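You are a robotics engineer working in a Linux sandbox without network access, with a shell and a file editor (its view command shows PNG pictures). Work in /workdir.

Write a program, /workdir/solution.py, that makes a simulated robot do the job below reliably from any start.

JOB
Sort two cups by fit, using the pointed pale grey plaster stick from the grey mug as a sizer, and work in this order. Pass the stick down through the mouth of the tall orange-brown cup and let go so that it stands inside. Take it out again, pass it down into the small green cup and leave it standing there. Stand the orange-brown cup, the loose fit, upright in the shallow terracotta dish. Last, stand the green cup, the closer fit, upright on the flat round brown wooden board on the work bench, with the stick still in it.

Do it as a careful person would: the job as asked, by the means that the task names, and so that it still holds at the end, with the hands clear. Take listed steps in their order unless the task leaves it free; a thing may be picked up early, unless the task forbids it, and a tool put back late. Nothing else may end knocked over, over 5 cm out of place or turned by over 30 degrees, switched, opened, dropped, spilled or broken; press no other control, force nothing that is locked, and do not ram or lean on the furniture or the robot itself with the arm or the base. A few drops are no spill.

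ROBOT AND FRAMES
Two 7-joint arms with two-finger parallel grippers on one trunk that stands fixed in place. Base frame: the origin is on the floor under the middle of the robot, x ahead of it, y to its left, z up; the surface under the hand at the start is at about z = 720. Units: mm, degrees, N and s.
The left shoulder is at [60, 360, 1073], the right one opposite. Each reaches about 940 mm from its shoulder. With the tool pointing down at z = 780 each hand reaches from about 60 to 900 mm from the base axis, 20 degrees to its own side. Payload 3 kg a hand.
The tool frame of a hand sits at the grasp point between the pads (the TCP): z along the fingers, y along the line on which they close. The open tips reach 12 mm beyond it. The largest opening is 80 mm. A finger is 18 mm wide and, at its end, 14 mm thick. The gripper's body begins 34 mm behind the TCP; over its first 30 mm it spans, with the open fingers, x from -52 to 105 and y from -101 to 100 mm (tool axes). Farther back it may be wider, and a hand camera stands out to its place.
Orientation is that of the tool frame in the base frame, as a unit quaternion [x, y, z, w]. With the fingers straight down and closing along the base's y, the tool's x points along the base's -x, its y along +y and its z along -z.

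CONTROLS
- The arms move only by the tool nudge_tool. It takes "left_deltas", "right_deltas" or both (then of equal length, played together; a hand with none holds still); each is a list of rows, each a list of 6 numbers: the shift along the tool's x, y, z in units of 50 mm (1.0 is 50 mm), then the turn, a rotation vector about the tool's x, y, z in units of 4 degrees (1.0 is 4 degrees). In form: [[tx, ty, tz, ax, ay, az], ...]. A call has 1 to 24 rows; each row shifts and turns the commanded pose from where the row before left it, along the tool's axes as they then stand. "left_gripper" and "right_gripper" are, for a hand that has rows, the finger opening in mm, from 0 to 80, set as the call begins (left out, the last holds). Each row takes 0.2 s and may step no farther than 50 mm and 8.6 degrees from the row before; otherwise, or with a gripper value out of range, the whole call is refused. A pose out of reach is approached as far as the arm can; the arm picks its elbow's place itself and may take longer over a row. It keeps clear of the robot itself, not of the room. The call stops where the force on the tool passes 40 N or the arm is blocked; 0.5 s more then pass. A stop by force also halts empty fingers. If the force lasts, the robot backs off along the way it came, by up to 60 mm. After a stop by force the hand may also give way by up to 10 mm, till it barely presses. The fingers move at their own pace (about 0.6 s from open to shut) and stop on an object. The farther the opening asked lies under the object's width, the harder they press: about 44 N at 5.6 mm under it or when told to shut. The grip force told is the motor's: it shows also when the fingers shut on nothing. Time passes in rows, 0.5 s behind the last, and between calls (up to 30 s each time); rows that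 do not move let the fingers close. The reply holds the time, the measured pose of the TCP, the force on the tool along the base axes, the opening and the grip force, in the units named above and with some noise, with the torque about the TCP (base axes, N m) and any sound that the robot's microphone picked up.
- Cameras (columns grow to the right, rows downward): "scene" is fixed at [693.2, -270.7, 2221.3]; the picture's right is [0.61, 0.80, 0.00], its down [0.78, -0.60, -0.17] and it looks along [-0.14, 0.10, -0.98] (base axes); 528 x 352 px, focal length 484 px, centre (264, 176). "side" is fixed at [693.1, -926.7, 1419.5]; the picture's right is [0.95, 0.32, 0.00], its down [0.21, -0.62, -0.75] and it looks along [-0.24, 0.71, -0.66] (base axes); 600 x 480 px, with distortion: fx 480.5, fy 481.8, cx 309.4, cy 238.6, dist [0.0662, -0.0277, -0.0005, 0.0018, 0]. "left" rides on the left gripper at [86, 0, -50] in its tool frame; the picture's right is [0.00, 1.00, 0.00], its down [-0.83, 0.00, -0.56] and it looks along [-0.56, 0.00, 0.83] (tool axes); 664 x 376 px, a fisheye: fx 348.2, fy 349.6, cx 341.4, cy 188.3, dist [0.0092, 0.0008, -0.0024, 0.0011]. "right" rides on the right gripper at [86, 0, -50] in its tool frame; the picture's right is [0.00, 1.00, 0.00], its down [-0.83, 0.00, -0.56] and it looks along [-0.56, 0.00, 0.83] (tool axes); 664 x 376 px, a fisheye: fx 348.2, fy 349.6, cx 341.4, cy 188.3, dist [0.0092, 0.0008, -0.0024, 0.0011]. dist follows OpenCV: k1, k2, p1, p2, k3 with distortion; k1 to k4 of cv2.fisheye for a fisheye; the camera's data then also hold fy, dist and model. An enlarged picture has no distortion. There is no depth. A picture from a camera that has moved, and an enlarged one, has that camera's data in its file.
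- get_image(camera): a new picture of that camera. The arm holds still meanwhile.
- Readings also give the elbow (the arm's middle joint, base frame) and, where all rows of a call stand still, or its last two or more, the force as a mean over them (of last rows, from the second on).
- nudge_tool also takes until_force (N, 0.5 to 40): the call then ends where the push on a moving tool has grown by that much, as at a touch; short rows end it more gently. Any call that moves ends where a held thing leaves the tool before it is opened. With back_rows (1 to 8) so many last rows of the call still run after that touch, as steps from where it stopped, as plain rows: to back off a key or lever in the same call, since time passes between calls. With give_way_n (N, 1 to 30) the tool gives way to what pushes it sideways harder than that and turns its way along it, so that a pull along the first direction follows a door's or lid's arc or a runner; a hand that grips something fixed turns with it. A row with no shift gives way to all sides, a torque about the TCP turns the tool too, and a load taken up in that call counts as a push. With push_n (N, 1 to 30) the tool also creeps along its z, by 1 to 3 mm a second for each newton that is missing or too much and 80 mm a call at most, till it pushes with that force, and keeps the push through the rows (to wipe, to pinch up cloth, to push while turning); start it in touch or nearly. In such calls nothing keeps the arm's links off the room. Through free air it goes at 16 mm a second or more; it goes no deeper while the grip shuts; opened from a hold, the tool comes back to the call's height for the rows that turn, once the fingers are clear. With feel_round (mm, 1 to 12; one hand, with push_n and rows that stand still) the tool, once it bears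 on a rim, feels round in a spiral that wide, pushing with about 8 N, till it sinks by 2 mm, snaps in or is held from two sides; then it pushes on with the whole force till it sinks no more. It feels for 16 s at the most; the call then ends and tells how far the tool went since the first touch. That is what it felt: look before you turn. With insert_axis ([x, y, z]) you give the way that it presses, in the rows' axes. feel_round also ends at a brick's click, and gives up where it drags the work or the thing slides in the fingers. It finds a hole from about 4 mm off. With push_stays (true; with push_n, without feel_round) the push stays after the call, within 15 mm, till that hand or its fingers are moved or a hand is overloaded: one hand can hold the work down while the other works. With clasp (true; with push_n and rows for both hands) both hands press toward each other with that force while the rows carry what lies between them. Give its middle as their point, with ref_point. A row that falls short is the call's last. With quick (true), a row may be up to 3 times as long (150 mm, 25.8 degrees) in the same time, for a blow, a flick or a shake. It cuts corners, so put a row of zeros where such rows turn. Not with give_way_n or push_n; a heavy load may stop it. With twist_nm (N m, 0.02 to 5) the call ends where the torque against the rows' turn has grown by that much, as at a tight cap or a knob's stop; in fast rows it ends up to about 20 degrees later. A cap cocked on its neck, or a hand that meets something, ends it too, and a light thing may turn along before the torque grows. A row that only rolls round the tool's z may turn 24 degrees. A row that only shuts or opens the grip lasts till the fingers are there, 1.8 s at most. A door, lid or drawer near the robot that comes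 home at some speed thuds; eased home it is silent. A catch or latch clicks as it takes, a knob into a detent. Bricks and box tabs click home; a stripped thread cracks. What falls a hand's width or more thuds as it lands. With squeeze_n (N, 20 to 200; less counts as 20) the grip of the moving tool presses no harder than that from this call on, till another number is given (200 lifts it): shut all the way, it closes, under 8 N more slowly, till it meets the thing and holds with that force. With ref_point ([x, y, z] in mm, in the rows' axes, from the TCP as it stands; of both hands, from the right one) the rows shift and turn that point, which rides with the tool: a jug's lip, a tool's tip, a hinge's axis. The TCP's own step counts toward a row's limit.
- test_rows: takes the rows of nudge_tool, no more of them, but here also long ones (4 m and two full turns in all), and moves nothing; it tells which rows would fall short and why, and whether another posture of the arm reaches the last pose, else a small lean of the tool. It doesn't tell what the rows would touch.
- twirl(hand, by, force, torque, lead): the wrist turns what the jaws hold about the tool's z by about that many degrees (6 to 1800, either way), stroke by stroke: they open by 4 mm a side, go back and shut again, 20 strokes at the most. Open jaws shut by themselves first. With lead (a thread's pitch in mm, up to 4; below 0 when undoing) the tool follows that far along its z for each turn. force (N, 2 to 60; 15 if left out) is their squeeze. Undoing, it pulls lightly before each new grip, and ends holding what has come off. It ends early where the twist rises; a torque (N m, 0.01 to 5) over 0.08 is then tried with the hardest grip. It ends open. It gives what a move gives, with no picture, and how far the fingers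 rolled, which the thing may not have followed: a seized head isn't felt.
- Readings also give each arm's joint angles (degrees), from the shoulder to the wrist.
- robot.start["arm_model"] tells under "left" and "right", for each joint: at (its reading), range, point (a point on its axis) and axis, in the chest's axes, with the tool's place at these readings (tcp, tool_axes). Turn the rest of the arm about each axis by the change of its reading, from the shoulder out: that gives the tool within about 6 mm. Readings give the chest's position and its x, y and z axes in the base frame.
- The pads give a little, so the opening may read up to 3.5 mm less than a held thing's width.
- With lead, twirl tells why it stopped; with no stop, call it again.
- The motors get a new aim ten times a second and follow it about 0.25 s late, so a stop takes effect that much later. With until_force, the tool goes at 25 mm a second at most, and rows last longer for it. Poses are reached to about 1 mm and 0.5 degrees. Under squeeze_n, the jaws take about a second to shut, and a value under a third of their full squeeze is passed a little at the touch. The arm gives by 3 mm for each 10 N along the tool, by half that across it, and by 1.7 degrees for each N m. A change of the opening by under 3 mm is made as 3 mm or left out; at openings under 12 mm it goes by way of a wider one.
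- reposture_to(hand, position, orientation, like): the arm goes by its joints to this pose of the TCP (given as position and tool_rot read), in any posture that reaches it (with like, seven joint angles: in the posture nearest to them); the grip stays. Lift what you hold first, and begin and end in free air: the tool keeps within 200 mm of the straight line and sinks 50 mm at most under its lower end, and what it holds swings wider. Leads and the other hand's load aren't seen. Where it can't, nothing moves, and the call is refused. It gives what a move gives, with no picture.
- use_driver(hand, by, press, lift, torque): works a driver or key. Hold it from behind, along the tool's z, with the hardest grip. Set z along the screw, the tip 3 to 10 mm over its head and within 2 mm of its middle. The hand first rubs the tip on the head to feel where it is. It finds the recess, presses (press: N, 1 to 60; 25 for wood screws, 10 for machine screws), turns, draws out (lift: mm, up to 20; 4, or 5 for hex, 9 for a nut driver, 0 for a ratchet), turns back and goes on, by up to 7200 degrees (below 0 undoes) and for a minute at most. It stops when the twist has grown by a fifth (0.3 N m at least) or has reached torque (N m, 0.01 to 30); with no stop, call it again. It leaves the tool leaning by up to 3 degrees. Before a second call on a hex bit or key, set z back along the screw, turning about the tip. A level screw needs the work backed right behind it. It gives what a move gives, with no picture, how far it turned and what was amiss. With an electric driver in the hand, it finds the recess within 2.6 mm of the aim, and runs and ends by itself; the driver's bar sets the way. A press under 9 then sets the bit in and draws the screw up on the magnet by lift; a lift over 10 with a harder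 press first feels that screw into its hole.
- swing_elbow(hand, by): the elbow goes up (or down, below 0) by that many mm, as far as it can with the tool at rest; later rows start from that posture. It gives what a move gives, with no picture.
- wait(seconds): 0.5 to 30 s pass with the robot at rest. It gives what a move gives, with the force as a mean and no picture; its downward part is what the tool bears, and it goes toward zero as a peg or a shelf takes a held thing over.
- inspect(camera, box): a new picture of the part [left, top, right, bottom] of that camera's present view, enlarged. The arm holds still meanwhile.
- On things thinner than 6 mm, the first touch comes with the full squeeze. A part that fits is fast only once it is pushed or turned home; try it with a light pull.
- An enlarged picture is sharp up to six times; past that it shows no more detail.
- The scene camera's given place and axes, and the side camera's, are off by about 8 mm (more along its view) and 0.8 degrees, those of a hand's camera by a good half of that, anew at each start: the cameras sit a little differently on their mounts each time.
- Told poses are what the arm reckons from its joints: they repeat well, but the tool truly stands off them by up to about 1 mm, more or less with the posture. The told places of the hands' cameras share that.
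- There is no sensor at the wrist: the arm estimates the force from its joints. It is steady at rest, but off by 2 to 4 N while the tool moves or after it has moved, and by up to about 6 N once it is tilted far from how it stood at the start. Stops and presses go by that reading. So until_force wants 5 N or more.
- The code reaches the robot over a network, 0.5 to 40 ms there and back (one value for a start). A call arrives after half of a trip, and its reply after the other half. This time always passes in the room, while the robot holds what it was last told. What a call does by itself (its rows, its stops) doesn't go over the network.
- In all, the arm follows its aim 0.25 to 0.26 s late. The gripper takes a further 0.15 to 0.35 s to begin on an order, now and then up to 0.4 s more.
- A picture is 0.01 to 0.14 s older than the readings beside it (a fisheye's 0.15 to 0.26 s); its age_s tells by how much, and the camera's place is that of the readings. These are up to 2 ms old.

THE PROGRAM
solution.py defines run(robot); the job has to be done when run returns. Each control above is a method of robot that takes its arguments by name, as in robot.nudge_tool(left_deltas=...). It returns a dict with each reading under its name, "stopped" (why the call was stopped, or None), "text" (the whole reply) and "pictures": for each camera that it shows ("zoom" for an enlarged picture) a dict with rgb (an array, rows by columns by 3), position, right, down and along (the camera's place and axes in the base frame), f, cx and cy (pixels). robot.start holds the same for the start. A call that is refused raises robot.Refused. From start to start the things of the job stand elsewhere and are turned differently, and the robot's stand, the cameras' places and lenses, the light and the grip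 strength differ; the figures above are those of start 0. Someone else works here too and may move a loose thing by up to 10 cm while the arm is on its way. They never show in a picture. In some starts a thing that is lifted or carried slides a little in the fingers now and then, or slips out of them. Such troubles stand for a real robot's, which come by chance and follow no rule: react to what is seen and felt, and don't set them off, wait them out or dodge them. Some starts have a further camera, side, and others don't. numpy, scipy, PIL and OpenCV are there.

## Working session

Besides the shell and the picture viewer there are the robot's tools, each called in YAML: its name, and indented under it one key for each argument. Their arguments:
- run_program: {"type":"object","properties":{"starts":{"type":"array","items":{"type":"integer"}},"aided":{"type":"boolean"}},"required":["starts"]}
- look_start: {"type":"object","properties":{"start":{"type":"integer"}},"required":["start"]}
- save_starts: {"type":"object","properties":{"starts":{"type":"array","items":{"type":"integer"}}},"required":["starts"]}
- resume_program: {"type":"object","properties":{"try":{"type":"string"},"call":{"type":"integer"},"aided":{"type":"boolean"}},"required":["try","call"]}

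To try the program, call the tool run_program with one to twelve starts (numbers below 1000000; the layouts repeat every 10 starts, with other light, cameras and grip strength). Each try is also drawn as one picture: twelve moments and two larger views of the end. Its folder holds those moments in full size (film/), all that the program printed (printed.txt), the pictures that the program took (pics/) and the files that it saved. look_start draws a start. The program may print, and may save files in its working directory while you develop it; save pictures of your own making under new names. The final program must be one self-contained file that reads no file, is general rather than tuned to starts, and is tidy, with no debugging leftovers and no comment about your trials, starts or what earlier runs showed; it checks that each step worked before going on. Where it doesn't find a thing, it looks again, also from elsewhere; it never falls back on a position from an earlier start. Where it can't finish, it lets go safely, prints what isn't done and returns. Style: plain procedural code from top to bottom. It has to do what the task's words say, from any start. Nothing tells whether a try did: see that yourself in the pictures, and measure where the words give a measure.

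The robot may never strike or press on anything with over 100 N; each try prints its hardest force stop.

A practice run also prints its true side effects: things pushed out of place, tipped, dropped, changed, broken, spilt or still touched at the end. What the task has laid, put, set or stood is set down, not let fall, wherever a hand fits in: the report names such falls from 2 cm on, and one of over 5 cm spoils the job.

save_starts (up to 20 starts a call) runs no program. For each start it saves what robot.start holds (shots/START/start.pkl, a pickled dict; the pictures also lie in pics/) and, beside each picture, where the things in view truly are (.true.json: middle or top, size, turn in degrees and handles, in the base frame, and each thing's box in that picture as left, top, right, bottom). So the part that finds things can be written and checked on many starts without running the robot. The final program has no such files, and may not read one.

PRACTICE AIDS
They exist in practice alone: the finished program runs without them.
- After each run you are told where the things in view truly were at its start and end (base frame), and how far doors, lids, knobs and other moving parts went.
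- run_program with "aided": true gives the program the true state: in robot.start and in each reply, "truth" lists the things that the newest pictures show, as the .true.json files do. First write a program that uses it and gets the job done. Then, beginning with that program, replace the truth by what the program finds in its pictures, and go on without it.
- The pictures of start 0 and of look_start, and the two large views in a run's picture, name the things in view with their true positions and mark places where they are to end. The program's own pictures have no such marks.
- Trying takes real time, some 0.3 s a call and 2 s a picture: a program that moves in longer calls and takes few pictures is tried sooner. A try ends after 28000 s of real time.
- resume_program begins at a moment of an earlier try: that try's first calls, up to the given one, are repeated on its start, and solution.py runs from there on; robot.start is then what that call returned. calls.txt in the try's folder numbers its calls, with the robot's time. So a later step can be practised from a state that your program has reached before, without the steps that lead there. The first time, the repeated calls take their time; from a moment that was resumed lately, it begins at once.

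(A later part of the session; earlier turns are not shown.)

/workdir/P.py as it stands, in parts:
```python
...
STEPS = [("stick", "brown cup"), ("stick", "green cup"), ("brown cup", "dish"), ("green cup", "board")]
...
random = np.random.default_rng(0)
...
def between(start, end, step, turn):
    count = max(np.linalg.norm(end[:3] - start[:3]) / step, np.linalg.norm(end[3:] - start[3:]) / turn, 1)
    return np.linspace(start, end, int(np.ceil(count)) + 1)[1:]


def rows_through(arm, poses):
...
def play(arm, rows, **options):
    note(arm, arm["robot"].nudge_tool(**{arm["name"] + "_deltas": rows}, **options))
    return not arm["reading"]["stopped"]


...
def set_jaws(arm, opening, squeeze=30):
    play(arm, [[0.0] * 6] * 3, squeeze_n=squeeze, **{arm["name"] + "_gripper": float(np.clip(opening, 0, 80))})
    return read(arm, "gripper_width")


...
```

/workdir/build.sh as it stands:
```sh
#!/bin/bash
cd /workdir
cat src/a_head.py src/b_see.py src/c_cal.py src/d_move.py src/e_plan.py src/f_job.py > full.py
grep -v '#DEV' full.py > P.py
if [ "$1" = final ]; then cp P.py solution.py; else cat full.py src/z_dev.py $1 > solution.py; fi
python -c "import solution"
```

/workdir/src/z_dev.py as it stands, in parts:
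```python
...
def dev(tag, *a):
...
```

run_program:
  starts: [24,26,28,29]
  aided: true

```text
start 24: the program ran to its end; ended at 281 s after 220 calls; force stops 0; side effects: none; picture: runs/021_start24/film.png
truly, at the start (base frame, mm): plaster stopper middle [630.0, -50.0, 782.0], turned -90.0 degrees; brown bisque cup middle [576.0, -262.0, 769.0], turned 127.0 degrees; green cup middle [666.0, 32.0, 751.0], turned -10.0 degrees; terracotta dish middle [635.0, -521.0, 740.0], turned -33.0 degrees; round bat middle [648.0, 338.0, 724.0], turned 48.0 degrees; grey mug middle [649.0, -50.0, 749.0], turned 0.0 degrees
truly, at the end (base frame, mm): plaster stopper middle [642.0, 333.0, 792.0], turned -68.0 degrees; brown bisque cup middle [635.0, -520.0, 776.0], turned 133.0 degrees; green cup middle [648.0, 337.0, 760.0], turned 6.0 degrees; terracotta dish middle [635.0, -521.0, 740.0], turned -33.0 degrees; round bat middle [648.0, 338.0, 724.0], turned 48.0 degrees
truly, parts that move: wheel speed knob turns from 0 (shut) to 200 (open) degrees: 0 at the start, 0 to 0 on the way, 0 at the end; wheel direction switch turns from 14 (shut) to -14 (open) degrees: 14 at the start, 14 to 14 on the way, 14 at the end; wheel power switch turns from 14 (shut) to -14 (open) degrees: 14 at the start, 14 to 14 on the way, 14 at the end; banding wheel head turns from 0 (shut) to 360 (open) degrees: -0 at the start, -0 to -0 on the way, -0 at the end; mister trigger turns from 0 (shut) to 20 (open) degrees: -0 at the start, -0 to -0 on the way, -0 at the end
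Done: the brown cup stands in the dish, the green cup with the stick on the board.

start 26: the program ran to its end; ended at 281 s after 220 calls; force stops 0; side effects: none; picture: runs/021_start26/film.png
truly, at the start (base frame, mm): plaster stopper middle [580.0, -50.0, 782.0], turned -90.0 degrees; brown bisque cup middle [624.0, -203.0, 769.0], turned -77.0 degrees; green cup middle [699.0, -4.0, 751.0], turned 140.0 degrees; terracotta dish middle [601.0, -487.0, 740.0], turned -3.0 degrees; round bat middle [612.0, 304.0, 724.0], turned -30.0 degrees; grey mug middle [599.0, -50.0, 749.0], turned 0.0 degrees
truly, at the end (base frame, mm): plaster stopper middle [611.0, 308.0, 792.0], turned -83.0 degrees; brown bisque cup middle [603.0, -488.0, 776.0], turned -75.0 degrees; green cup middle [611.0, 301.0, 760.0], turned 142.0 degrees; terracotta dish middle [601.0, -487.0, 740.0], turned -3.0 degrees; round bat middle [612.0, 304.0, 724.0], turned -30.0 degrees
truly, parts that move: wheel speed knob turns from 0 (shut) to 200 (open) degrees: 0 at the start, 0 to 0 on the way, 0 at the end; wheel direction switch turns from 14 (shut) to -14 (open) degrees: 14 at the start, 14 to 14 on the way, 14 at the end; wheel power switch turns from 14 (shut) to -14 (open) degrees: 14 at the start, 14 to 14 on the way, 14 at the end; banding wheel head turns from 0 (shut) to 360 (open) degrees: -0 at the start, -0 to -0 on the way, -0 at the end; mister trigger turns from 0 (shut) to 20 (open) degrees: -0 at the start, -0 to -0 on the way, -0 at the end
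Done: the brown cup stands in the dish, the green cup with the stick on the board.

start 28: the program ran to its end; ended at 302 s after 248 calls; force stops 0; side effects: none; picture: runs/021_start28/film.png
truly, at the start (base frame, mm): plaster stopper middle [580.0, -50.0, 782.0], turned -90.0 degrees; brown bisque cup middle [640.0, -188.0, 769.0], turned 57.0 degrees; green cup middle [688.0, 85.0, 751.0], turned 108.0 degrees; terracotta dish middle [572.0, -425.0, 740.0], turned 8.0 degrees; round bat middle [576.0, 473.0, 724.0], turned -1.0 degrees; water pail middle [829.0, 358.0, 907.0], turned -90.0 degrees; grey mug middle [599.0, -50.0, 749.0], turned 0.0 degrees; rubber kidney rib middle [779.0, -282.0, 723.0], turned -110.0 degrees; wooden rib middle [773.0, -149.0, 723.0], turned -78.0 degrees
truly, at the end (base frame, mm): plaster stopper middle [574.0, 478.0, 792.0], turned -77.0 degrees; brown bisque cup middle [574.0, -425.0, 776.0], turned 59.0 degrees; green cup middle [575.0, 472.0, 760.0], turned 124.0 degrees; terracotta dish middle [572.0, -425.0, 740.0], turned 8.0 degrees; round bat middle [576.0, 473.0, 724.0], turned -1.0 degrees
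truly, parts that move: wheel speed knob turns from 0 (shut) to 200 (open) degrees: 0 at the start, 0 to 0 on the way, 0 at the end; wheel direction switch turns from 14 (shut) to -14 (open) degrees: 14 at the start, 14 to 14 on the way, 14 at the end; wheel power switch turns from 14 (shut) to -14 (open) degrees: 14 at the start, 14 to 14 on the way, 14 at the end; banding wheel head turns from 0 (shut) to 360 (open) degrees: -0 at the start, -0 to -0 on the way, -0 at the end; mister trigger turns from 0 (shut) to 20 (open) degrees: -0 at the start, -0 to -0 on the way, -0 at the end
Done: the brown cup stands in the dish, the green cup with the stick on the board.

start 29: the program ran to its end; ended at 307 s after 242 calls; force stops 0; side effects: none; picture: runs/021_start29/film.png
truly, at the start (base frame, mm): plaster stopper middle [630.0, -50.0, 782.0], turned -90.0 degrees; brown bisque cup middle [568.0, -162.0, 769.0], turned 133.0 degrees; green cup middle [558.0, 42.0, 751.0], turned 61.0 degrees; terracotta dish middle [604.0, -347.0, 740.0], turned -167.0 degrees; round bat middle [708.0, 380.0, 724.0], turned -75.0 degrees; wooden modeling stick middle [795.0, -440.0, 724.0], turned -85.0 degrees; rubber kidney rib middle [829.0, -282.0, 723.0], turned -110.0 degrees; grey mug middle [649.0, -50.0, 749.0], turned 0.0 degrees; wooden rib middle [823.0, -149.0, 723.0], turned -78.0 degrees; banding wheel head middle [930.0, -470.0, 796.0], turned to -0.0 degrees (shut 0.0, open 360.0); water pail middle [879.0, 358.0, 907.0], turned -90.0 degrees
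truly, at the end (base frame, mm): plaster stopper middle [707.0, 373.0, 792.0], turned -98.0 degrees; brown bisque cup middle [603.0, -347.0, 776.0], turned 132.0 degrees; green cup middle [708.0, 380.0, 760.0], turned 55.0 degrees; terracotta dish middle [604.0, -347.0, 740.0], turned -167.0 degrees; round bat middle [708.0, 380.0, 724.0], turned -75.0 degrees
truly, parts that move: banding wheel head turns from 0 (shut) to 360 (open) degrees: -0 at the start, -0 to -0 on the way, -0 at the end; wheel speed knob turns from 0 (shut) to 200 (open) degrees: 0 at the start, 0 to 0 on the way, 0 at the end; wheel direction switch turns from 14 (shut) to -14 (open) degrees: 14 at the start, 14 to 14 on the way, 14 at the end; wheel power switch turns from 14 (shut) to -14 (open) degrees: 14 at the start, 14 to 14 on the way, 14 at the end
Done: the brown cup stands in the dish, the green cup with the stick on the board.
```

```bash
cd /workdir; for s in 24 28 29; do cut -c1-190 runs/021_start$s/dev.txt | tail -n +9; echo; done
```

```text
54s c44 wheel [887.7 390.7 720.    0.    0.    1. ]
67s c51 locate #6 stick [629.  -50.1 726. ]  0.71 err [-1.  -0.1  0. ] 
67s c53 plan stick brown cup right (89, (0, 0, 0), 0, 38, 0) [629.  -50.1 815.   83.6   0. ]
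74s c58 confirm #7 stick [629.2 -50.  726. ]  0.66 err [-0.8 -0.   0. ] 
79s c62 take stick True (89, (0, 0, 0), 0, 38, 0) [629.2 -50.  815.   83.6   0. ] right [629.3 -50.6 814.5  83.5  -0. ] w 38.0 0.0 F [-2.9, 0.4, 2.1] 
80s c63 shut stick right [629.3 -50.6 814.4  83.5  -0. ] w 26.1 31.6 F [-2.9, 0.4, 2.1] 
87s c68 held 0.54 #8 stick [ 574.1 -261.5  837.4] lean 2@100 0.55 err [-1.2  1.4  0.4] tilt 1
87s c68 confirm #9 brown cup [ 575.4 -261.5  720. ]  0.66 err [-0.6  0.5  0. ] 
96s c72 lower [ 575.3 -262.1  815.4   85.8   -0. ] right [ 576.  -261.6  815.2   85.9    0. ] w 26.0 31.6 F [-3.5, 0.6, 2.5] the force on the tool changed by as much as w
112s c89 peer #10 stick [ 575.2 -261.2  727. ]  0.83 err [-0.8 -0.2  0. ] 
112s c91 plan stick green cup right (89, (0, 0, 0), 0, 29, 1) [ 575.2 -261.6  816.    85.8    0. ]
119s c97 confirm #11 brown cup [ 575.3 -261.8  720. ]  0.67 err [-0.7  0.2  0. ] 
124s c101 take stick True (89, (0, 0, 0), 0, 29, 1) [ 575.2 -261.4  816.    85.8    0. ] right [ 574.6 -262.3  816.    85.7   -0.1] w 28.3 0.0 F [-1.9, 2.1, 2.7] 
126s c102 shut stick right [ 574.6 -262.3  815.9   85.7   -0.1] w 25.7 32.1 F [-1.6, 2.5, 2.4] 
133s c107 held 0.35 #12 stick [663.1  30.8 834.9] lean 2@59 0.42 err [-0.8 -1.5  0.9] tilt 1
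133s c107 confirm #13 green cup [665.2  32.2 720. ]  0.62 err [-0.8  0.2  0. ] 
142s c111 lower [664.9  31.2 814.9  87.9  -0.1] right [665.7  32.3 818.6  88.1   0. ] w 24.6 32.2 F [-2.8, 0.8, 2.1] the force on the tool changed by as much as w
154s c123 locate #14 stick [665.7  32.4 726. ]  0.68 err [-0.3  0.4 -1. ] 
163s c129 locate #15 brown cup [ 575.3 -261.8  720. ]  0.69 err [-0.7  0.2  0. ] 
163s c131 plan brown cup dish right (90, (0, -36, 0), 0, 28, 0.0) [ 611.2 -264.5  810.    85.8    0. ]
170s c136 confirm #16 brown cup [ 575.4 -261.8  720. ]  0.67 err [-0.6  0.2  0. ] 
175s c140 take brown cup True (90, (0, -36, 0), 0, 28, 0.0) [ 611.3 -264.4  810.    85.8    0. ] right [ 611.2 -264.7  810.6   85.7   -0.3] w 27.6 0.0 F [-2.6, 1.2, 0.3] 
177s c141 shut brown cup right [ 610.8 -264.6  810.8   85.8    0.1] w 6.0 31.7 F [-2.4, 0.5, 0.3] 
183s c146 confirm #17 dish [ 634.3 -520.8  720. ]  0.55 err [-0.7  0.2  0. ] 
190s c150 lower [ 669.4 -521.4  818.1   89.3    0.1] right [ 669.5 -521.3  818.8   89.4   -0. ] w 5.1 31.9 F [-2.4, 2.8, -0.1] the force on the tool changed by as much as w
202s c162 locate #18 brown cup [ 634.2 -519.2  727. ]  0.56 err [-0.8  0.8  0. ] 
214s c170 locate #19 green cup [665.7  32.6 720. ]  0.56 err [-0.3  0.6  0. ] 
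214s c172 plan green cup board left (48, (0, 0, -3), -56, 68, 0) [ 663.6   34.   769.7 -213.4  -56. ]
224s c177 confirm #20 green cup [665.1  32.4 720. ]  0.61 err [-0.9  0.4  0. ] 
230s c181 take green cup True (48, (0, 0, -3), -56, 68, 0) [ 663.    33.8  769.7 -213.4  -56. ] left [ 662.6   33.   769.6 -213.5  -56. ] w 68.0 0.1 F [0.3, -3.6, -0.4] 
232s c182 shut green cup left [ 663.    33.2  769.3 -213.3  -56. ] w 48.7 31.9 F [0.2, -4.4, 0.0] 
238s c187 confirm #21 board [646.6 337.  720. ]  0.60 err [-1.4 -1.   0.5] 
244s c191 lower [ 644.3  337.1  778.3 -197.2  -56. ] left [ 644.3  337.7  778.7 -197.3  -55.8] w 48.7 32.2 F [1.3, -2.7, -0.2] the force on the tool changed by as much as w
258s c203 locate #22 green cup [646.8 338.1 729. ]  0.48 err [-1.2  1.1  0. ] 
265s c208 locate #23 stick [649.1 343.5 735.8] lean 12@-130 0.63 err [-0.3  2.  -1.3] tilt 8
276s c216 locate #24 brown cup [ 634.4 -519.2  727. ]  0.56 err [-0.6  0.8  0. ] 
Done: the brown cup stands in the dish, the green cup with the stick on the board.

56s c44 wheel [836.2 389.5 720.    0.    0.    1. ]
68s c51 locate #6 stick [579.7 -49.6 726. ]  0.61 err [-0.3  0.4  0. ] 
68s c53 plan stick brown cup right (89, (0, 0, 0), 0, 38, 0) [579.7 -49.6 815.   75.8   0. ]
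76s c58 confirm #7 stick [580.1 -49.2 726. ]  0.53 err [0.1 0.8 0. ] 
81s c62 take stick True (89, (0, 0, 0), 0, 38, 0) [580.1 -49.2 815.   75.8   0. ] right [580.1 -49.5 815.   75.7   0.1] w 38.5 0.0 F [-2.0, -0.2, 0.2] 
82s c63 shut stick right [580.2 -49.5 815.   75.7  -0. ] w 25.9 29.1 F [-0.8, -0.5, 0.5] 
88s c68 held 0.40 #8 stick [ 639.  -191.7  836.3] lean 2@87 0.44 err [-0.8 -0.3  5.3] 
88s c68 confirm #9 brown cup [ 640.2 -187.4  720. ]  0.66 err [0.2 0.6 0. ] 
96s c72 lower [ 640.  -187.7  816.    81.5   -0. ] right [ 639.9 -187.7  821.5   81.8    0.4] w 23.7 28.9 F [-1.0, 0.8, 0.6] the force on the tool changed by as much as w
111s c89 peer #10 stick [ 639.6 -187.9  727. ]  0.81 err [0.6 1.1 0. ] 
111s c91 plan stick green cup right (89, (0, 0, 0), 0, 29, 1) [ 640.2 -187.5  816.    81.6    0. ]
117s c97 confirm #11 brown cup [ 640.  -187.8  720. ]  0.67 err [-0.   0.2  0. ] 
122s c101 take stick True (89, (0, 0, 0), 0, 29, 1) [ 639.4 -188.1  816.    81.6    0. ] right [ 639.2 -188.2  816.4   82.     0.2] w 30.3 0.1 F [-2.8, -0.3, 1.3] 
124s c102 shut stick right [ 639.2 -188.2  816.3   82.     0.2] w 25.9 29.0 F [-2.8, -0.3, 1.2] 
131s c107 held 0.29 #12 stick [688.6  83.  832.4]  0.37 err [ 0.6 -0.2 -0.6] 
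131s c107 confirm #13 green cup [688.2  85.2 720. ]  0.59 err [0.2 0.2 0. ] 
140s c111 lower [688.1  85.1 815.3  80.3   0.2] right [688.2  85.5 820.3  80.3   0. ] w 24.1 28.8 F [-2.0, 0.7, 1.4] the force on the tool changed by as much as w
152s c123 locate #14 stick [688.6  84.1 726. ]  0.62 err [ 0.6  1.1 -1. ] 
161s c129 locate #15 brown cup [ 640.3 -187.8  720. ]  0.68 err [0.3 0.2 0. ] 
161s c131 plan brown cup dish right (90, (0, -36, 0), 0, 28, 0.0) [ 675.9 -193.1  810.    81.5    0. ]
168s c136 confirm #16 brown cup [ 611.8 -230.1  720. ]  0.62 err [-0.2  0.9  0. ] 
176s c143 locate #17 dish [ 572.5 -423.9  720. ]  0.63 err [0.5 1.1 0. ] 
184s c149 locate #18 brown cup [ 612.  -230.5  720. ]  0.68 err [-0.   0.5  0. ] 
184s c151 plan brown cup dish right (90, (0, -36, 0), 0, 28, 0.0) [ 647.2 -237.9  810.    78.2    0. ]
191s c156 confirm #19 brown cup [ 611.8 -230.5  720. ]  0.67 err [-0.2  0.5  0. ] 
197s c160 take brown cup True (90, (0, -36, 0), 0, 28, 0.0) [ 647.1 -237.9  810.    78.2    0. ] right [ 647.8 -237.6  809.6   78.2    0. ] w 27.0 0.1 F [-1.9, 1.3, 2.1] 
198s c161 shut brown cup right [ 647.7 -237.6  809.8   78.2   -0. ] w 5.9 28.6 F [-2.0, 0.8, 3.2] 
204s c166 confirm #20 dish [ 572.5 -424.2  720. ]  0.54 err [0.5 0.8 0. ] 
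210s c170 lower [ 608.2 -431.5  816.9   77.9   -0. ] right [ 608.5 -431.5  817.2   78.2   -0.1] w 5.9 29.5 F [-2.2, 0.2, 1.6] the force on the tool changed by as much as w
223s c182 locate #21 brown cup [ 574.9 -423.3  727. ]  0.56 err [0.9 1.7 0. ] 
234s c190 locate #22 green cup [688.4  84.7 720. ]  0.55 err [ 0.4 -0.3  0. ] 
234s c196 plan green cup board left (48, (0, 0, -3), -56, 68, 0) [ 685.9   84.2  769.7 -168.7  -56. ]
242s c201 confirm #23 green cup [688.1  84.4 720. ]  0.59 err [ 0.1 -0.6  0. ] 
249s c205 take green cup True (48, (0, 0, -3), -56, 68, 0) [ 685.7   83.9  769.7 -168.7  -56. ] left [ 685.1   83.6  770.  -168.3  -56.3] w 68.1 0.1 F [3.2, -1.6, -1.7] 
251s c206 shut green cup left [ 685.3   83.4  770.4 -168.9  -56.4] w 48.8 29.0 F [4.2, -2.7, -2.6] 
259s c215 confirm #24 board [575.2 471.7 720. ]  0.60 err [-0.8 -1.3  0.5] 
264s c219 lower [ 572.8  470.   779.4 -152.7  -56.4] left [ 572.8  470.2  779.5 -152.7  -56.6] w 48.8 29.0 F [3.0, -2.1, -2.3] the force on the tool changed by as much as w
279s c231 locate #25 green cup [575.1 471.3 729. ]  0.51 err [ 0.1 -0.7  0. ] 
284s c236 locate #26 stick [575.1 467.6 735.7] lean 10@92 0.61 err [ 0.7 -0.6 -1.1] tilt 8
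295s c244 locate #27 brown cup [ 574.9 -423.4  727. ]  0.56 err [0.9 1.6 0. ] 
Done: the brown cup stands in the dish, the green cup with the stick on the board.

56s c44 wheel [888.2 389.6 720.    0.    0.    1. ]
68s c51 locate #6 stick [628.6 -51.  726. ]  0.67 err [-1.4 -1.   0. ] 
68s c53 plan stick brown cup right (89, (0, 0, 0), 0, 38, 0) [628.6 -51.  815.   83.5   0. ]
75s c58 confirm #7 stick [628.9 -50.5 726. ]  0.66 err [-1.1 -0.5  0. ] 
80s c62 take stick True (89, (0, 0, 0), 0, 38, 0) [628.9 -50.5 815.   83.5   0. ] right [629.4 -50.2 815.5  83.5  -0. ] w 37.9 0.2 F [0.3, 1.3, 0.3] 
81s c63 shut stick right [629.3 -50.3 815.4  83.5  -0. ] w 25.5 31.0 F [0.2, 1.2, 0.2] 
86s c68 held 0.53 #8 stick [ 565.5 -161.4  832.2]  0.57 err [-1.6 -0.3  0.2] 
86s c68 confirm #9 brown cup [ 567.  -162.5  720. ]  0.65 err [-1.  -0.5  0. ] 
95s c72 lower [ 567.2 -162.2  816.4   86.3   -0. ] right [ 567.3 -162.1  819.3   86.     0. ] w 24.3 31.1 F [0.5, -0.2, 1.3] the force on the tool changed by as much as w
110s c89 peer #10 stick [ 566.2 -162.8  727. ]  0.82 err [-0.8 -0.8  0. ] 
110s c91 plan stick green cup right (89, (0, 0, 0), 0, 29, 1) [ 566.8 -162.   816.    86.3    0. ]
117s c97 confirm #11 brown cup [ 567.  -162.4  720. ]  0.65 err [-1.  -0.4  0. ] 
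122s c101 take stick True (89, (0, 0, 0), 0, 29, 1) [ 566.3 -163.2  816.    86.3    0. ] right [ 566.  -163.   815.5   86.4   -0.3] w 30.3 0.0 F [0.6, 0.9, 2.1] 
123s c102 shut stick right [ 566.  -163.   815.4   86.4   -0.3] w 25.8 31.0 F [0.8, 1.5, 2.3] 
129s c107 held 0.46 #12 stick [557.1  40.3 837.4] lean 2@130 0.50 err [-1.2 -0.2  1.4] tilt 1
129s c107 confirm #13 green cup [557.2  41.9 720. ]  0.61 err [-0.8 -0.1  0. ] 
138s c111 lower [556.6  42.1 814.4  83.9  -0.3] right [556.8  42.1 815.4  83.8  -0.1] w 25.8 31.2 F [-0.2, 0.8, 0.4] the force on the tool changed by as much as w
150s c123 locate #14 stick [557.   42.4 726. ]  0.67 err [-2.  -0.6 -1. ] 
158s c129 locate #15 brown cup [ 567.  -162.3  720. ]  0.70 err [-1.  -0.3  0. ] 
158s c131 plan brown cup dish right (90, (0, 36, 0), 0, 28, 0.0) [ 531.1 -160.   810.    86.3    0. ]
165s c136 neighbour 0.29 #16 mug [659.4   8.5 720. ]  0.27 err [29.4 58.5  0. ] 
165s c136 confirm #17 brown cup [ 566.7 -162.7  720. ]  0.65 err [-1.3 -0.7  0. ] 
171s c140 take brown cup True (90, (0, 36, 0), 0, 28, 0.0) [ 530.8 -160.3  810.    86.3    0. ] right [ 530.6 -160.7  809.9   86.5    0.1] w 26.9 0.0 F [0.2, 0.2, 1.0] 
172s c141 shut brown cup right [ 530.9 -160.6  810.3   86.6    0.1] w 4.9 30.5 F [1.5, 0.3, 1.4] 
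178s c146 confirm #18 dish [ 602.3 -347.8  720. ]  0.56 err [-1.7 -0.8  0. ] 
184s c150 lower [ 566.7 -345.6  817.5   86.4    0.1] right [ 567.6 -345.   817.3   86.5    0. ] w 4.8 30.8 F [0.0, -1.1, -0.3] the force on the tool changed by as much as w
197s c162 locate #19 brown cup [ 601.4 -346.8  727. ]  0.52 err [-1.6  0.2  0. ] 
208s c170 locate #20 green cup [557.2  41.2 720. ]  0.55 err [-0.8 -0.8  0. ] 
208s c172 plan green cup board left (48, (0, 0, -3), -56, 68, 0) [ 554.7   40.7  769.7 -167.7  -56. ]
217s c177 confirm #21 green cup [556.9  41.7 720. ]  0.58 err [-1.1 -0.3  0. ] 
223s c181 take green cup True (48, (0, 0, -3), -56, 68, 0) [ 554.4   41.1  769.7 -167.7  -56. ] left [ 553.7   40.5  769.8 -167.8  -56. ] w 68.0 0.1 F [2.0, 3.1, 2.3] 
225s c182 shut green cup left [ 554.    40.5  769.7 -167.8  -56. ] w 48.3 30.7 F [2.1, 3.1, 2.2] 
232s c187 confirm #22 board [706.3 379.2 720. ]  0.58 err [-1.7 -0.8  0.5] 
237s c191 lower [ 703.4  378.3  778.7 -173.3  -56. ] left [ 704.4  377.9  778.8 -173.4  -56.1] w 48.3 30.5 F [1.6, 3.5, 1.5] the force on the tool changed by as much as w
251s c203 locate #23 green cup [707.9 378.1 729. ]  0.32 err [-0.1 -1.9  0. ] 
270s c217 hunt #24 green cup [708.3 378.4 729. ]  0.49 err [ 0.3 -1.6  0. ] 
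284s c225 locate #25 green cup [708.2 378.4 729. ]  0.47 err [ 0.2 -1.6  0. ] 
290s c230 locate #26 stick [711.4 375.4 735.5] lean 6@-131 0.64 err [ 0.4 -2.2 -0.9] tilt 8
301s c238 locate #27 brown cup [ 601.3 -347.   727. ]  0.52 err [-1.7  0.   0. ] 
Done: the brown cup stands in the dish, the green cup with the stick on the board.
```

View /workdir/runs/021_start29/film.png

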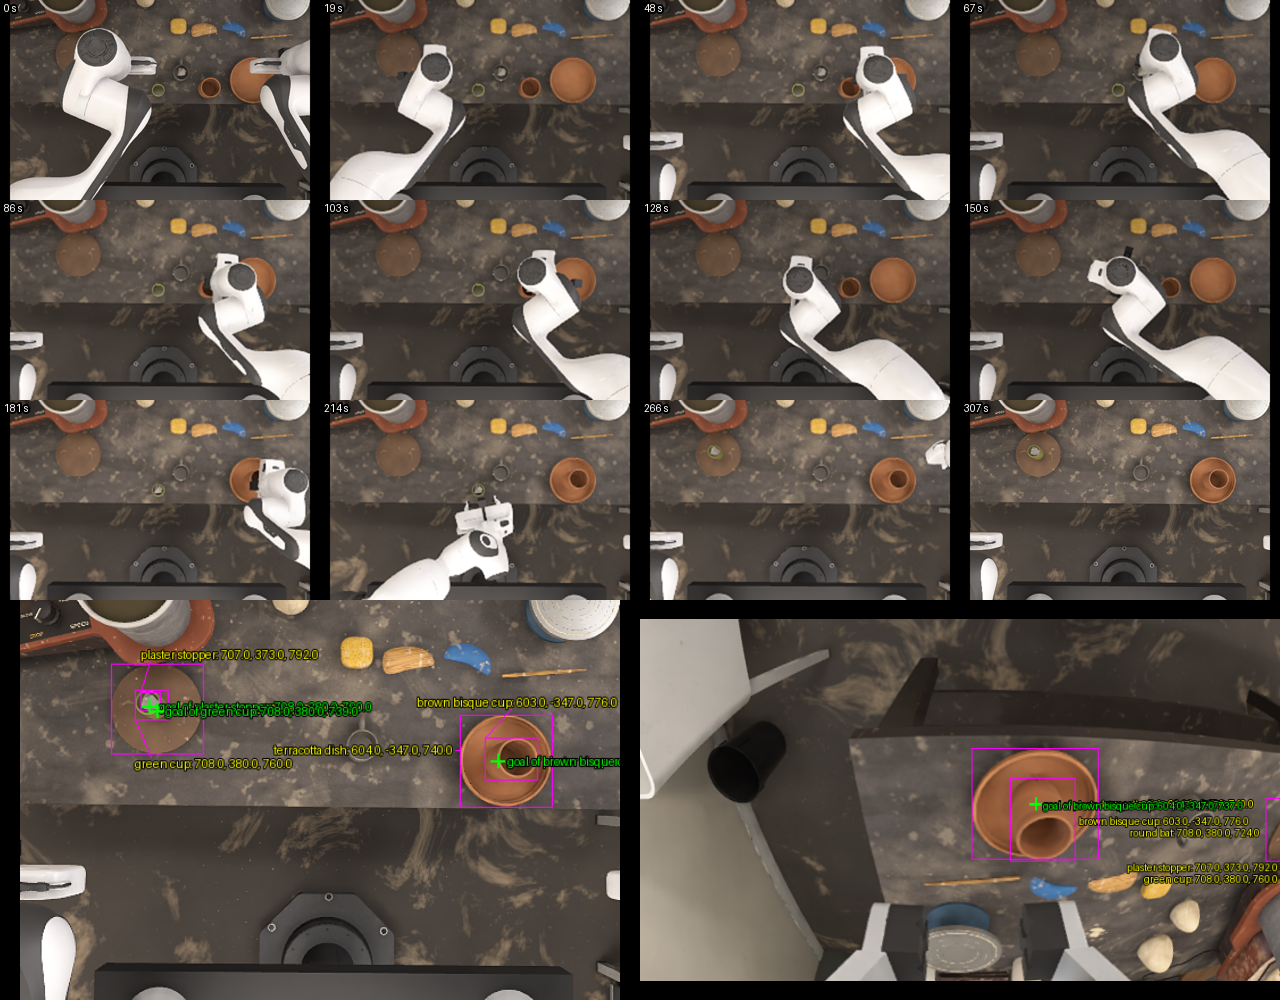

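```bash
cd /workdir && ls runs; grep -H "carry failed" runs/01[5-7]*/dev.txt | cut -c1-200; cut -c1-170 runs/01[67]_start23/dev.txt | tail -n +9
```

```text
002_start1
003_start1
004_start11
005_start11
006_start11
007_start11
008_start11
009_start1
010_start11
011_start11
012_start11
013_start11
014_start20
014_start21
014_start22
014_start23
014_start24
014_start25
014_start26
014_start27
014_start28
014_start29
015_start22
016_start20
016_start22
017_start21
017_start23
017_start24
017_start25
017_start26
017_start27
017_start28
017_start29
018_start20
018_start25
018_start27
019_start20
019_start27
020_start20
020_start27
021_start24
021_start26
021_start28
021_start29
runs/017_start23/dev.txt:128s c99 carry failed right [477.9  45.2 925.6 -15.7  -0. ] w 10.4 12.3 F [2.5, -1.5, -1.8] 
runs/017_start23/dev.txt:154s c124 carry failed right [479.2  45.3 863.5  58.9  -0.4] w 6.1 0.1 F [2.1, 0.4, 0.4] stopped in row 4 (right hand): the held thing left the tool; the comma
runs/017_start23/dev.txt:282s c231 carry failed left [ 557.5  177.4  798.7 -171.   -63. ] w 29.5 30.1 F [-1.1, -0.6, 0.4] stopped in row 9 (left hand): the held thing left the tool; the comman
runs/017_start28/dev.txt:129s c98 carry failed right [ 639.6 -187.6  871.1  -13.4    0.2] w 0.0 22.8 F [-1.8, -0.8, -0.2] stopped in row 4 (right hand): the held thing left the tool; the comma
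runs/017_start29/dev.txt:124s c98 carry failed right [ 565.4 -165.2  894.6   76.7    8.7] w 0.0 21.8 F [0.9, 1.2, 0.1] stopped in row 6 (right hand): the held thing left the tool; the comma
68s c51 locate #6 stick [579.3 -51.3 726. ]  0.68 err [-0.7 -1.3  0. ] 
68s c53 plan stick brown cup right (89, 0, 0, 0, 38, 0) [579.3 -51.3 815.   75.7   0. ]
76s c58 confirm #7 stick [579.9 -49.9 726. ]  0.63 err [-0.1  0.1  0. ] 
81s c62 take stick True (89, 0, 0, 0, 38, 0) [579.9 -49.9 815.   75.7   0. ] right [579.7 -49.6 815.7  75.5   0. ] w 38.0 0.0 F [1.3, -0.6, -0.7] 
83s c63 shut stick 25.6 right [579.7 -49.5 815.5  75.5   0. ] w 25.6 29.7 F [1.4, -0.7, -1.1] 
88s c68 confirm #8 brown cup [ 591.5 -197.9  720. ]  0.64 err [-0.5 -0.9  0. ] 
97s c72 lower stick [ 591.5 -197.9  816.    77.     0. ] right [ 591.6 -197.9  816.4   77.1    0.2] w 25.4 29.5 F [0.8, 1.4, -0.6] row 9 (right hand): the force on the to
109s c84 locate #9 stick [ 591.5 -198.4  727. ]  0.66 err [-0.5 -0.4  0. ] 
109s c86 plan stick green cup right (89, 0, 0, 0, 29, 1) [ 591.5 -198.4  816.   -13.1    0. ]
115s c91 confirm #10 brown cup [ 591.7 -197.4  720. ]  0.64 err [-0.3 -0.4  0. ] 
115s c91 confirm #11 stick [ 591.8 -198.8  727. ]  0.59 err [-0.2 -0.8  0. ] 
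120s c95 take stick True (89, 0, 0, 0, 29, 1) [ 591.7 -197.7  816.   -13.1    0. ] right [ 591.3 -197.8  816.   -13.     0.1] w 30.4 0.0 F [3.4, -0.6, 0.0] 
122s c96 shut stick 25.7 right [ 592.  -198.   815.9  -13.4   -0. ] w 25.7 28.8 F [3.1, 0.5, 0.3] 
128s c99 carry failed right [477.9  45.2 925.6 -15.7  -0. ] w 10.4 12.3 F [2.5, -1.5, -1.8] 
139s c110 locate #12 stick [478.6  44.6 726. ]  0.68 err [-0.4 -0.4 -1. ] 
139s c112 plan stick green cup right (89, 0, 0, 0, 38, 0) [478.6  44.6 815.   59.    0. ]
146s c117 confirm #13 stick [479.   45.6 726. ]  0.62 err [-0.   0.6 -1. ] 
151s c121 take stick True (89, 0, 0, 0, 38, 0) [479.   45.6 815.   59.    0. ] right [479.8  45.6 814.9  58.9  -0.4] w 38.3 0.2 F [1.3, -1.4, 1.0] 
153s c122 shut stick 26.3 right [479.8  45.  815.2  58.9  -0.3] w 26.3 29.6 F [0.4, -0.2, -1.0] 
154s c124 carry failed right [479.2  45.3 863.5  58.9  -0.4] w 6.1 0.1 F [2.1, 0.4, 0.4] stopped in row 4 (right hand): the held thing left the tool; the comma
167s c136 locate #14 stick [475.8  45.5 726.7] lean 10@-21 0.65 err [-0.2 -0.  -1.1] tilt 7
167s c138 plan stick green cup right (89, 0, 0, 0, 38, 0) [490.2  39.9 814.4 158.7  10. ]
173s c143 confirm tipped #15 stick [475.8  45.5 726.7] lean 10@-21 0.53 err [-0.2 -0.  -1.1] tilt 7
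178s c147 take stick True (89, 0, 0, 0, 38, 0) [490.2  39.9 814.4 158.7  10. ] right [489.6  40.  815.  158.6  10. ] w 38.2 0.1 F [0.6, 0.6, -1.2] 
179s c148 shut stick 25.9 right [490.   39.  815.2 158.6  10. ] w 25.9 29.7 F [2.9, 0.2, -1.4] 
183s c153 confirm #16 green cup [480.3  44.9 720. ]  0.59 err [ 0.3 -1.1  0. ] 
190s c157 lower stick [480.3  44.9 815.  164.    0. ] right [480.1  44.7 816.9 164.    0.3] w 25.4 27.8 F [1.9, 0.0, 0.7] row 9 (right hand): the force on the tool change
203s c169 locate #17 stick [481.8  43.4 726. ]  0.67 err [-1.2 -0.6 -1. ] 
211s c175 locate #18 brown cup [ 591.8 -197.4  720. ]  0.67 err [-0.2 -0.4  0. ] 
211s c177 plan brown cup dish right (90, -36, 0, 0, 28, 0.0) [ 593.1 -233.4  810.     2.     0. ]
218s c182 confirm #19 brown cup [ 591.8 -197.2  720. ]  0.63 err [-0.2 -0.2  0. ] 
223s c186 take brown cup True (90, -36, 0, 0, 28, 0.0) [ 593.1 -233.2  810.     2.     0. ] right [ 593.2 -233.2  809.3    1.8    0.1] w 27.4 0.1 F [3.1, -1.3, -0.9] 
225s c187 shut brown cup 6.8 right [ 592.9 -233.5  810.5    1.8   -0. ] w 6.8 29.8 F [2.0, -2.2, 1.4] 
231s c192 confirm #20 dish [ 561.5 -465.1  720. ]  0.56 err [-0.5 -0.1  0. ] 
238s c196 lower brown cup [ 563.4 -501.1  817.     3.1    0. ] right [ 563.6 -501.5  817.1    3.     0. ] w 6.8 29.5 F [0.9, -0.9, 0.6] ow 11 (right hand): the force on t
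250s c208 locate #21 brown cup [ 561.7 -466.7  727. ]  0.51 err [-0.3  0.3  0. ] 
262s c216 locate #22 green cup [479.5  45.8 720. ]  0.54 err [-0.5 -0.2  0. ] 
262s c218 plan green cup board left (48, 0, 3, -63, 68, 0) [ 476.9   45.4  769.4 -171.8  -63. ]
270s c223 confirm #23 green cup [479.6  45.6 720. ]  0.49 err [-0.4 -0.4  0. ] 
276s c227 take green cup True (48, 0, 3, -63, 68, 0) [ 477.    45.2  769.4 -171.8  -63. ] left [ 476.4   45.7  769.7 -171.7  -63.1] w 67.9 0.1 F [-1.6, 0.5, 0.2] 
278s c228 shut green cup 47.9 left [ 476.9   45.7  768.8 -171.7  -63.1] w 47.9 30.3 F [-2.1, 0.7, -0.1] 
282s c231 carry failed left [ 557.5  177.4  798.7 -171.   -63. ] w 29.5 30.1 F [-1.1, -0.6, 0.4] stopped in row 9 (left hand): the held thing left the tool; the comman
297s c243 locate #24 green cup [538.2 150.1 720. ]  0.55 err [-0.8  0.1  0. ] 
303s c249 locate #25 stick [540.5 135.8 727.2] lean 17@90 0.66 err [ 0.5 -1.7 -1.2] tilt 16
303s c251 plan green cup board left (48, 0, 3, -63, 68, 0) [ 535.6  149.8  769.4 -173.7  -63. ]
314s c257 confirm #26 green cup [538.7 149.7 720. ]  0.50 err [-0.3 -0.3  0. ] 
320s c261 take green cup True (48, 0, 3, -63, 68, 0) [ 536.   149.4  769.4 -173.7  -63. ] left [ 537.   149.7  770.6 -173.2  -63. ] w 68.6 0.1 F [-2.0, 1.2, 0.6] 
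322s c262 shut green cup 49.0 left [ 537.1  149.6  769.7 -173.3  -63. ] w 49.0 30.5 F [-2.1, 1.6, 0.8] 
327s c267 confirm #27 board [633.3 304.6 720. ]  0.56 err [-1.7 -1.4  0.5] 
332s c271 lower green cup [ 630.7  304.2  778.4 -170.5  -63. ] left [ 630.5  304.4  778.8 -170.2  -62.9] w 49.0 30.7 F [-1.6, 1.9, 0.5] row 11 (left hand): the force on t
346s c283 locate #28 green cup [631.7 304.4 729. ]  0.54 err [-1.3 -0.6  0. ] 
352s c289 locate #29 stick [633.3 289.2 736.3] lean 18@89 0.66 err [-0.3 -1.2 -1.5] tilt 16
```

```bash
cd /workdir && cat > src/x_slip2.py <<'EOF'

MODE, NDROP, SALT, LOW, HIGH = __MODE__
MOST_MOVES = 12
if MODE == 'stick': STEPS[:] = STEPS[:2]
if MODE == 'brown cup': STEPS[:] = [STEPS[0], STEPS[2]]
if MODE == 'green cup': STEPS[:] = [STEPS[0], STEPS[1], STEPS[3]]
_work = work
def work(arms, bench, done):
    if MODE != 'stick': done.add(STEPS[0])
    _work(arms, bench, done)
_carry = carry; _n = [0]; _rs = None; _ok = [True]
_let_go = let_go
def let_go(arm, bench, opening):
    if _ok[0] is None: _ok[0] = False
    _let_go(arm, bench, opening)
_unf = unfinished; _last = [None]
def unfinished(bench, done):
    if _last[0] != len(done): _ok[0] = True
    _last[0] = len(done)
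    return _unf(bench, done)
def carry(arm, path):
    global _rs
    if _rs is None: _rs = np.random.default_rng(int(abs(np.array(arm['robot'].start['pictures']['left']['rgb'][:50], float)).sum()) + SALT)
    if len(path) == 2 and list(arm['load'])[0] == MODE and _n[0] < NDROP and _ok[0]:
        _n[0] += 1; _ok[0] = None
        poses = np.vstack([between(arm['pose'], path[0], 18, 4.25), between(path[0], path[1], 18, 4.25)])
        k = max(1, int(_rs.uniform(LOW, HIGH) * len(poses)) - 3)
        for j in range(0, k, 24): play(arm, rows_through(arm, poses[j:min(k, j + 24)]))
        play(arm, rows_through(arm, poses[k:k + 4]), **{arm['name'] + '_gripper': arm['width'] + 5})
        dev('DROP', k, len(poses), arm); set_jaws(arm, arm['width'] + 5); arm['width'] = arm['width'] - 1e-3
        return False
    return _carry(arm, path)
EOF
cat > slip.sh <<'EOF'
#!/bin/bash
sed "s/__MODE__/$1/" src/x_slip2.py > src/x_tmp.py && ./build.sh src/x_tmp.py
EOF
chmod +x slip.sh; ./slip.sh "'stick', 2, 0, 0.45, 0.95"
```

```text
(no output)
```

run_program:
  starts: [31,33,36,38]
  aided: true

```text
start 31: the program ran to its end; ended at 133 s after 108 calls; force stops 0; side effects: plaster stopper was dropped, not set down; picture: runs/022_start31/film.png
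truly, at the start (base frame, mm): plaster stopper middle [580.0, -50.0, 782.0], turned -90.0 degrees; brown bisque cup middle [513.0, -188.0, 769.0], turned -178.0 degrees; green cup middle [596.0, 62.0, 751.0], turned -171.0 degrees; terracotta dish middle [557.0, -526.0, 740.0], turned -126.0 degrees; round bat middle [657.0, 201.0, 724.0], turned -89.0 degrees; water pail middle [829.0, 358.0, 907.0], turned -90.0 degrees; wooden modeling stick middle [745.0, -440.0, 724.0], turned -85.0 degrees; rubber kidney rib middle [779.0, -282.0, 723.0], turned -110.0 degrees; banding wheel head middle [880.0, -470.0, 796.0], turned to -0.0 degrees (shut 0.0, open 360.0); grey mug middle [599.0, -50.0, 749.0], turned 0.0 degrees; wooden rib middle [773.0, -149.0, 723.0], turned -78.0 degrees
truly, at the end (base frame, mm): plaster stopper middle [505.0, -104.0, 738.0], turned -100.0 degrees; brown bisque cup middle [513.0, -188.0, 769.0], turned -178.0 degrees; green cup middle [596.0, 62.0, 751.0], turned -171.0 degrees; terracotta dish middle [557.0, -526.0, 740.0], turned -126.0 degrees; round bat middle [657.0, 201.0, 724.0], turned -89.0 degrees
truly, parts that move: banding wheel head turns from 0 (shut) to 360 (open) degrees: -0 at the start, -0 to -0 on the way, -0 at the end; wheel speed knob turns from 0 (shut) to 200 (open) degrees: 0 at the start, 0 to 0 on the way, 0 at the end; wheel direction switch turns from 14 (shut) to -14 (open) degrees: 14 at the start, 14 to 14 on the way, 14 at the end; wheel power switch turns from 14 (shut) to -14 (open) degrees: 14 at the start, 14 to 14 on the way, 14 at the end; mister trigger turns from 0 (shut) to 20 (open) degrees: -0 at the start, -0 to -0 on the way, -0 at the end
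Not done: standing the stick in the green cup.

start 33: the program ran to its end; ended at 131 s after 108 calls; force stops 0; side effects: none; picture: runs/022_start33/film.png
truly, at the start (base frame, mm): plaster stopper middle [580.0, -50.0, 782.0], turned -90.0 degrees; brown bisque cup middle [592.0, -197.0, 769.0], turned -83.0 degrees; green cup middle [480.0, 46.0, 751.0], turned 80.0 degrees; terracotta dish middle [562.0, -465.0, 740.0], turned 155.0 degrees; round bat middle [635.0, 306.0, 724.0], turned 83.0 degrees; water pail middle [829.0, 358.0, 907.0], turned -90.0 degrees; grey mug middle [599.0, -50.0, 749.0], turned 0.0 degrees; throwing sponge middle [780.0, -40.0, 732.0]; small porcelain lump middle [900.0, 101.0, 750.0]
truly, at the end (base frame, mm): plaster stopper middle [643.0, -130.0, 738.0], turned -140.0 degrees; brown bisque cup middle [592.0, -197.0, 769.0], turned -83.0 degrees; green cup middle [480.0, 46.0, 751.0], turned 80.0 degrees; terracotta dish middle [562.0, -465.0, 740.0], turned 155.0 degrees; round bat middle [635.0, 306.0, 724.0], turned 83.0 degrees
truly, parts that move: wheel speed knob turns from 0 (shut) to 200 (open) degrees: 0 at the start, 0 to 0 on the way, 0 at the end; wheel direction switch turns from 14 (shut) to -14 (open) degrees: 14 at the start, 14 to 14 on the way, 14 at the end; wheel power switch turns from 14 (shut) to -14 (open) degrees: 14 at the start, 14 to 14 on the way, 14 at the end; banding wheel head turns from 0 (shut) to 360 (open) degrees: -0 at the start, -0 to -0 on the way, -0 at the end; mister trigger turns from 0 (shut) to 20 (open) degrees: -0 at the start, -0 to -0 on the way, -0 at the end
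Not done: standing the stick in the green cup.

start 36: the program ran to its end; ended at 200 s after 162 calls; force stops 0; side effects: none; picture: runs/022_start36/film.png
truly, at the start (base frame, mm): plaster stopper middle [580.0, -50.0, 782.0], turned -90.0 degrees; brown bisque cup middle [624.0, -203.0, 769.0], turned -77.0 degrees; green cup middle [699.0, -4.0, 751.0], turned 140.0 degrees; terracotta dish middle [601.0, -487.0, 740.0], turned -3.0 degrees; round bat middle [612.0, 304.0, 724.0], turned -30.0 degrees; water pail middle [828.0, 358.0, 907.0], turned -90.0 degrees; grey mug middle [599.0, -50.0, 749.0], turned 0.0 degrees; rubber kidney rib middle [779.0, -282.0, 723.0], turned -110.0 degrees; wooden rib middle [773.0, -149.0, 723.0], turned -78.0 degrees; throwing sponge middle [780.0, -40.0, 732.0]; wooden modeling stick middle [745.0, -440.0, 724.0], turned -85.0 degrees; small porcelain lump middle [900.0, 101.0, 750.0]
truly, at the end (base frame, mm): plaster stopper middle [698.0, -86.0, 735.0], turned -4.0 degrees; brown bisque cup middle [624.0, -203.0, 769.0], turned -77.0 degrees; green cup middle [699.0, -4.0, 751.0], turned 141.0 degrees; terracotta dish middle [601.0, -487.0, 740.0], turned -3.0 degrees; round bat middle [612.0, 304.0, 724.0], turned -30.0 degrees
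truly, parts that move: wheel speed knob turns from 0 (shut) to 200 (open) degrees: 0 at the start, 0 to 0 on the way, 0 at the end; wheel direction switch turns from 14 (shut) to -14 (open) degrees: 14 at the start, 14 to 14 on the way, 14 at the end; wheel power switch turns from 14 (shut) to -14 (open) degrees: 14 at the start, 14 to 14 on the way, 14 at the end; banding wheel head turns from 0 (shut) to 360 (open) degrees: -0 at the start, -0 to -0 on the way, -0 at the end
Not done: standing the stick in the green cup.

start 38: the program ran to its end; ended at 139 s after 108 calls; force stops 0; side effects: none; picture: runs/022_start38/film.png
truly, at the start (base frame, mm): plaster stopper middle [580.0, -50.0, 782.0], turned -90.0 degrees; brown bisque cup middle [640.0, -188.0, 769.0], turned 57.0 degrees; green cup middle [688.0, 85.0, 751.0], turned 108.0 degrees; terracotta dish middle [572.0, -425.0, 740.0], turned 8.0 degrees; round bat middle [576.0, 473.0, 724.0], turned -1.0 degrees; water pail middle [829.0, 358.0, 907.0], turned -90.0 degrees; grey mug middle [599.0, -50.0, 749.0], turned 0.0 degrees; wheel speed knob middle [822.0, 564.0, 836.0], turned to 0.0 degrees (shut 0.0, open 200.0)
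truly, at the end (base frame, mm): plaster stopper middle [686.0, -122.0, 738.0], turned -86.0 degrees; brown bisque cup middle [640.0, -188.0, 769.0], turned 57.0 degrees; green cup middle [688.0, 85.0, 751.0], turned 108.0 degrees; terracotta dish middle [572.0, -425.0, 740.0], turned 8.0 degrees; round bat middle [576.0, 473.0, 724.0], turned -1.0 degrees
truly, parts that move: wheel speed knob turns from 0 (shut) to 200 (open) degrees: 0 at the start, 0 to 0 on the way, 0 at the end; wheel direction switch turns from 14 (shut) to -14 (open) degrees: 14 at the start, 14 to 14 on the way, 14 at the end; wheel power switch turns from 14 (shut) to -14 (open) degrees: 14 at the start, 14 to 14 on the way, 14 at the end; banding wheel head turns from 0 (shut) to 360 (open) degrees: -0 at the start, -0 to -0 on the way, -0 at the end; mister trigger turns from 0 (shut) to 20 (open) degrees: -0 at the start, -0 to -0 on the way, -0 at the end
Not done: standing the stick in the green cup.
```

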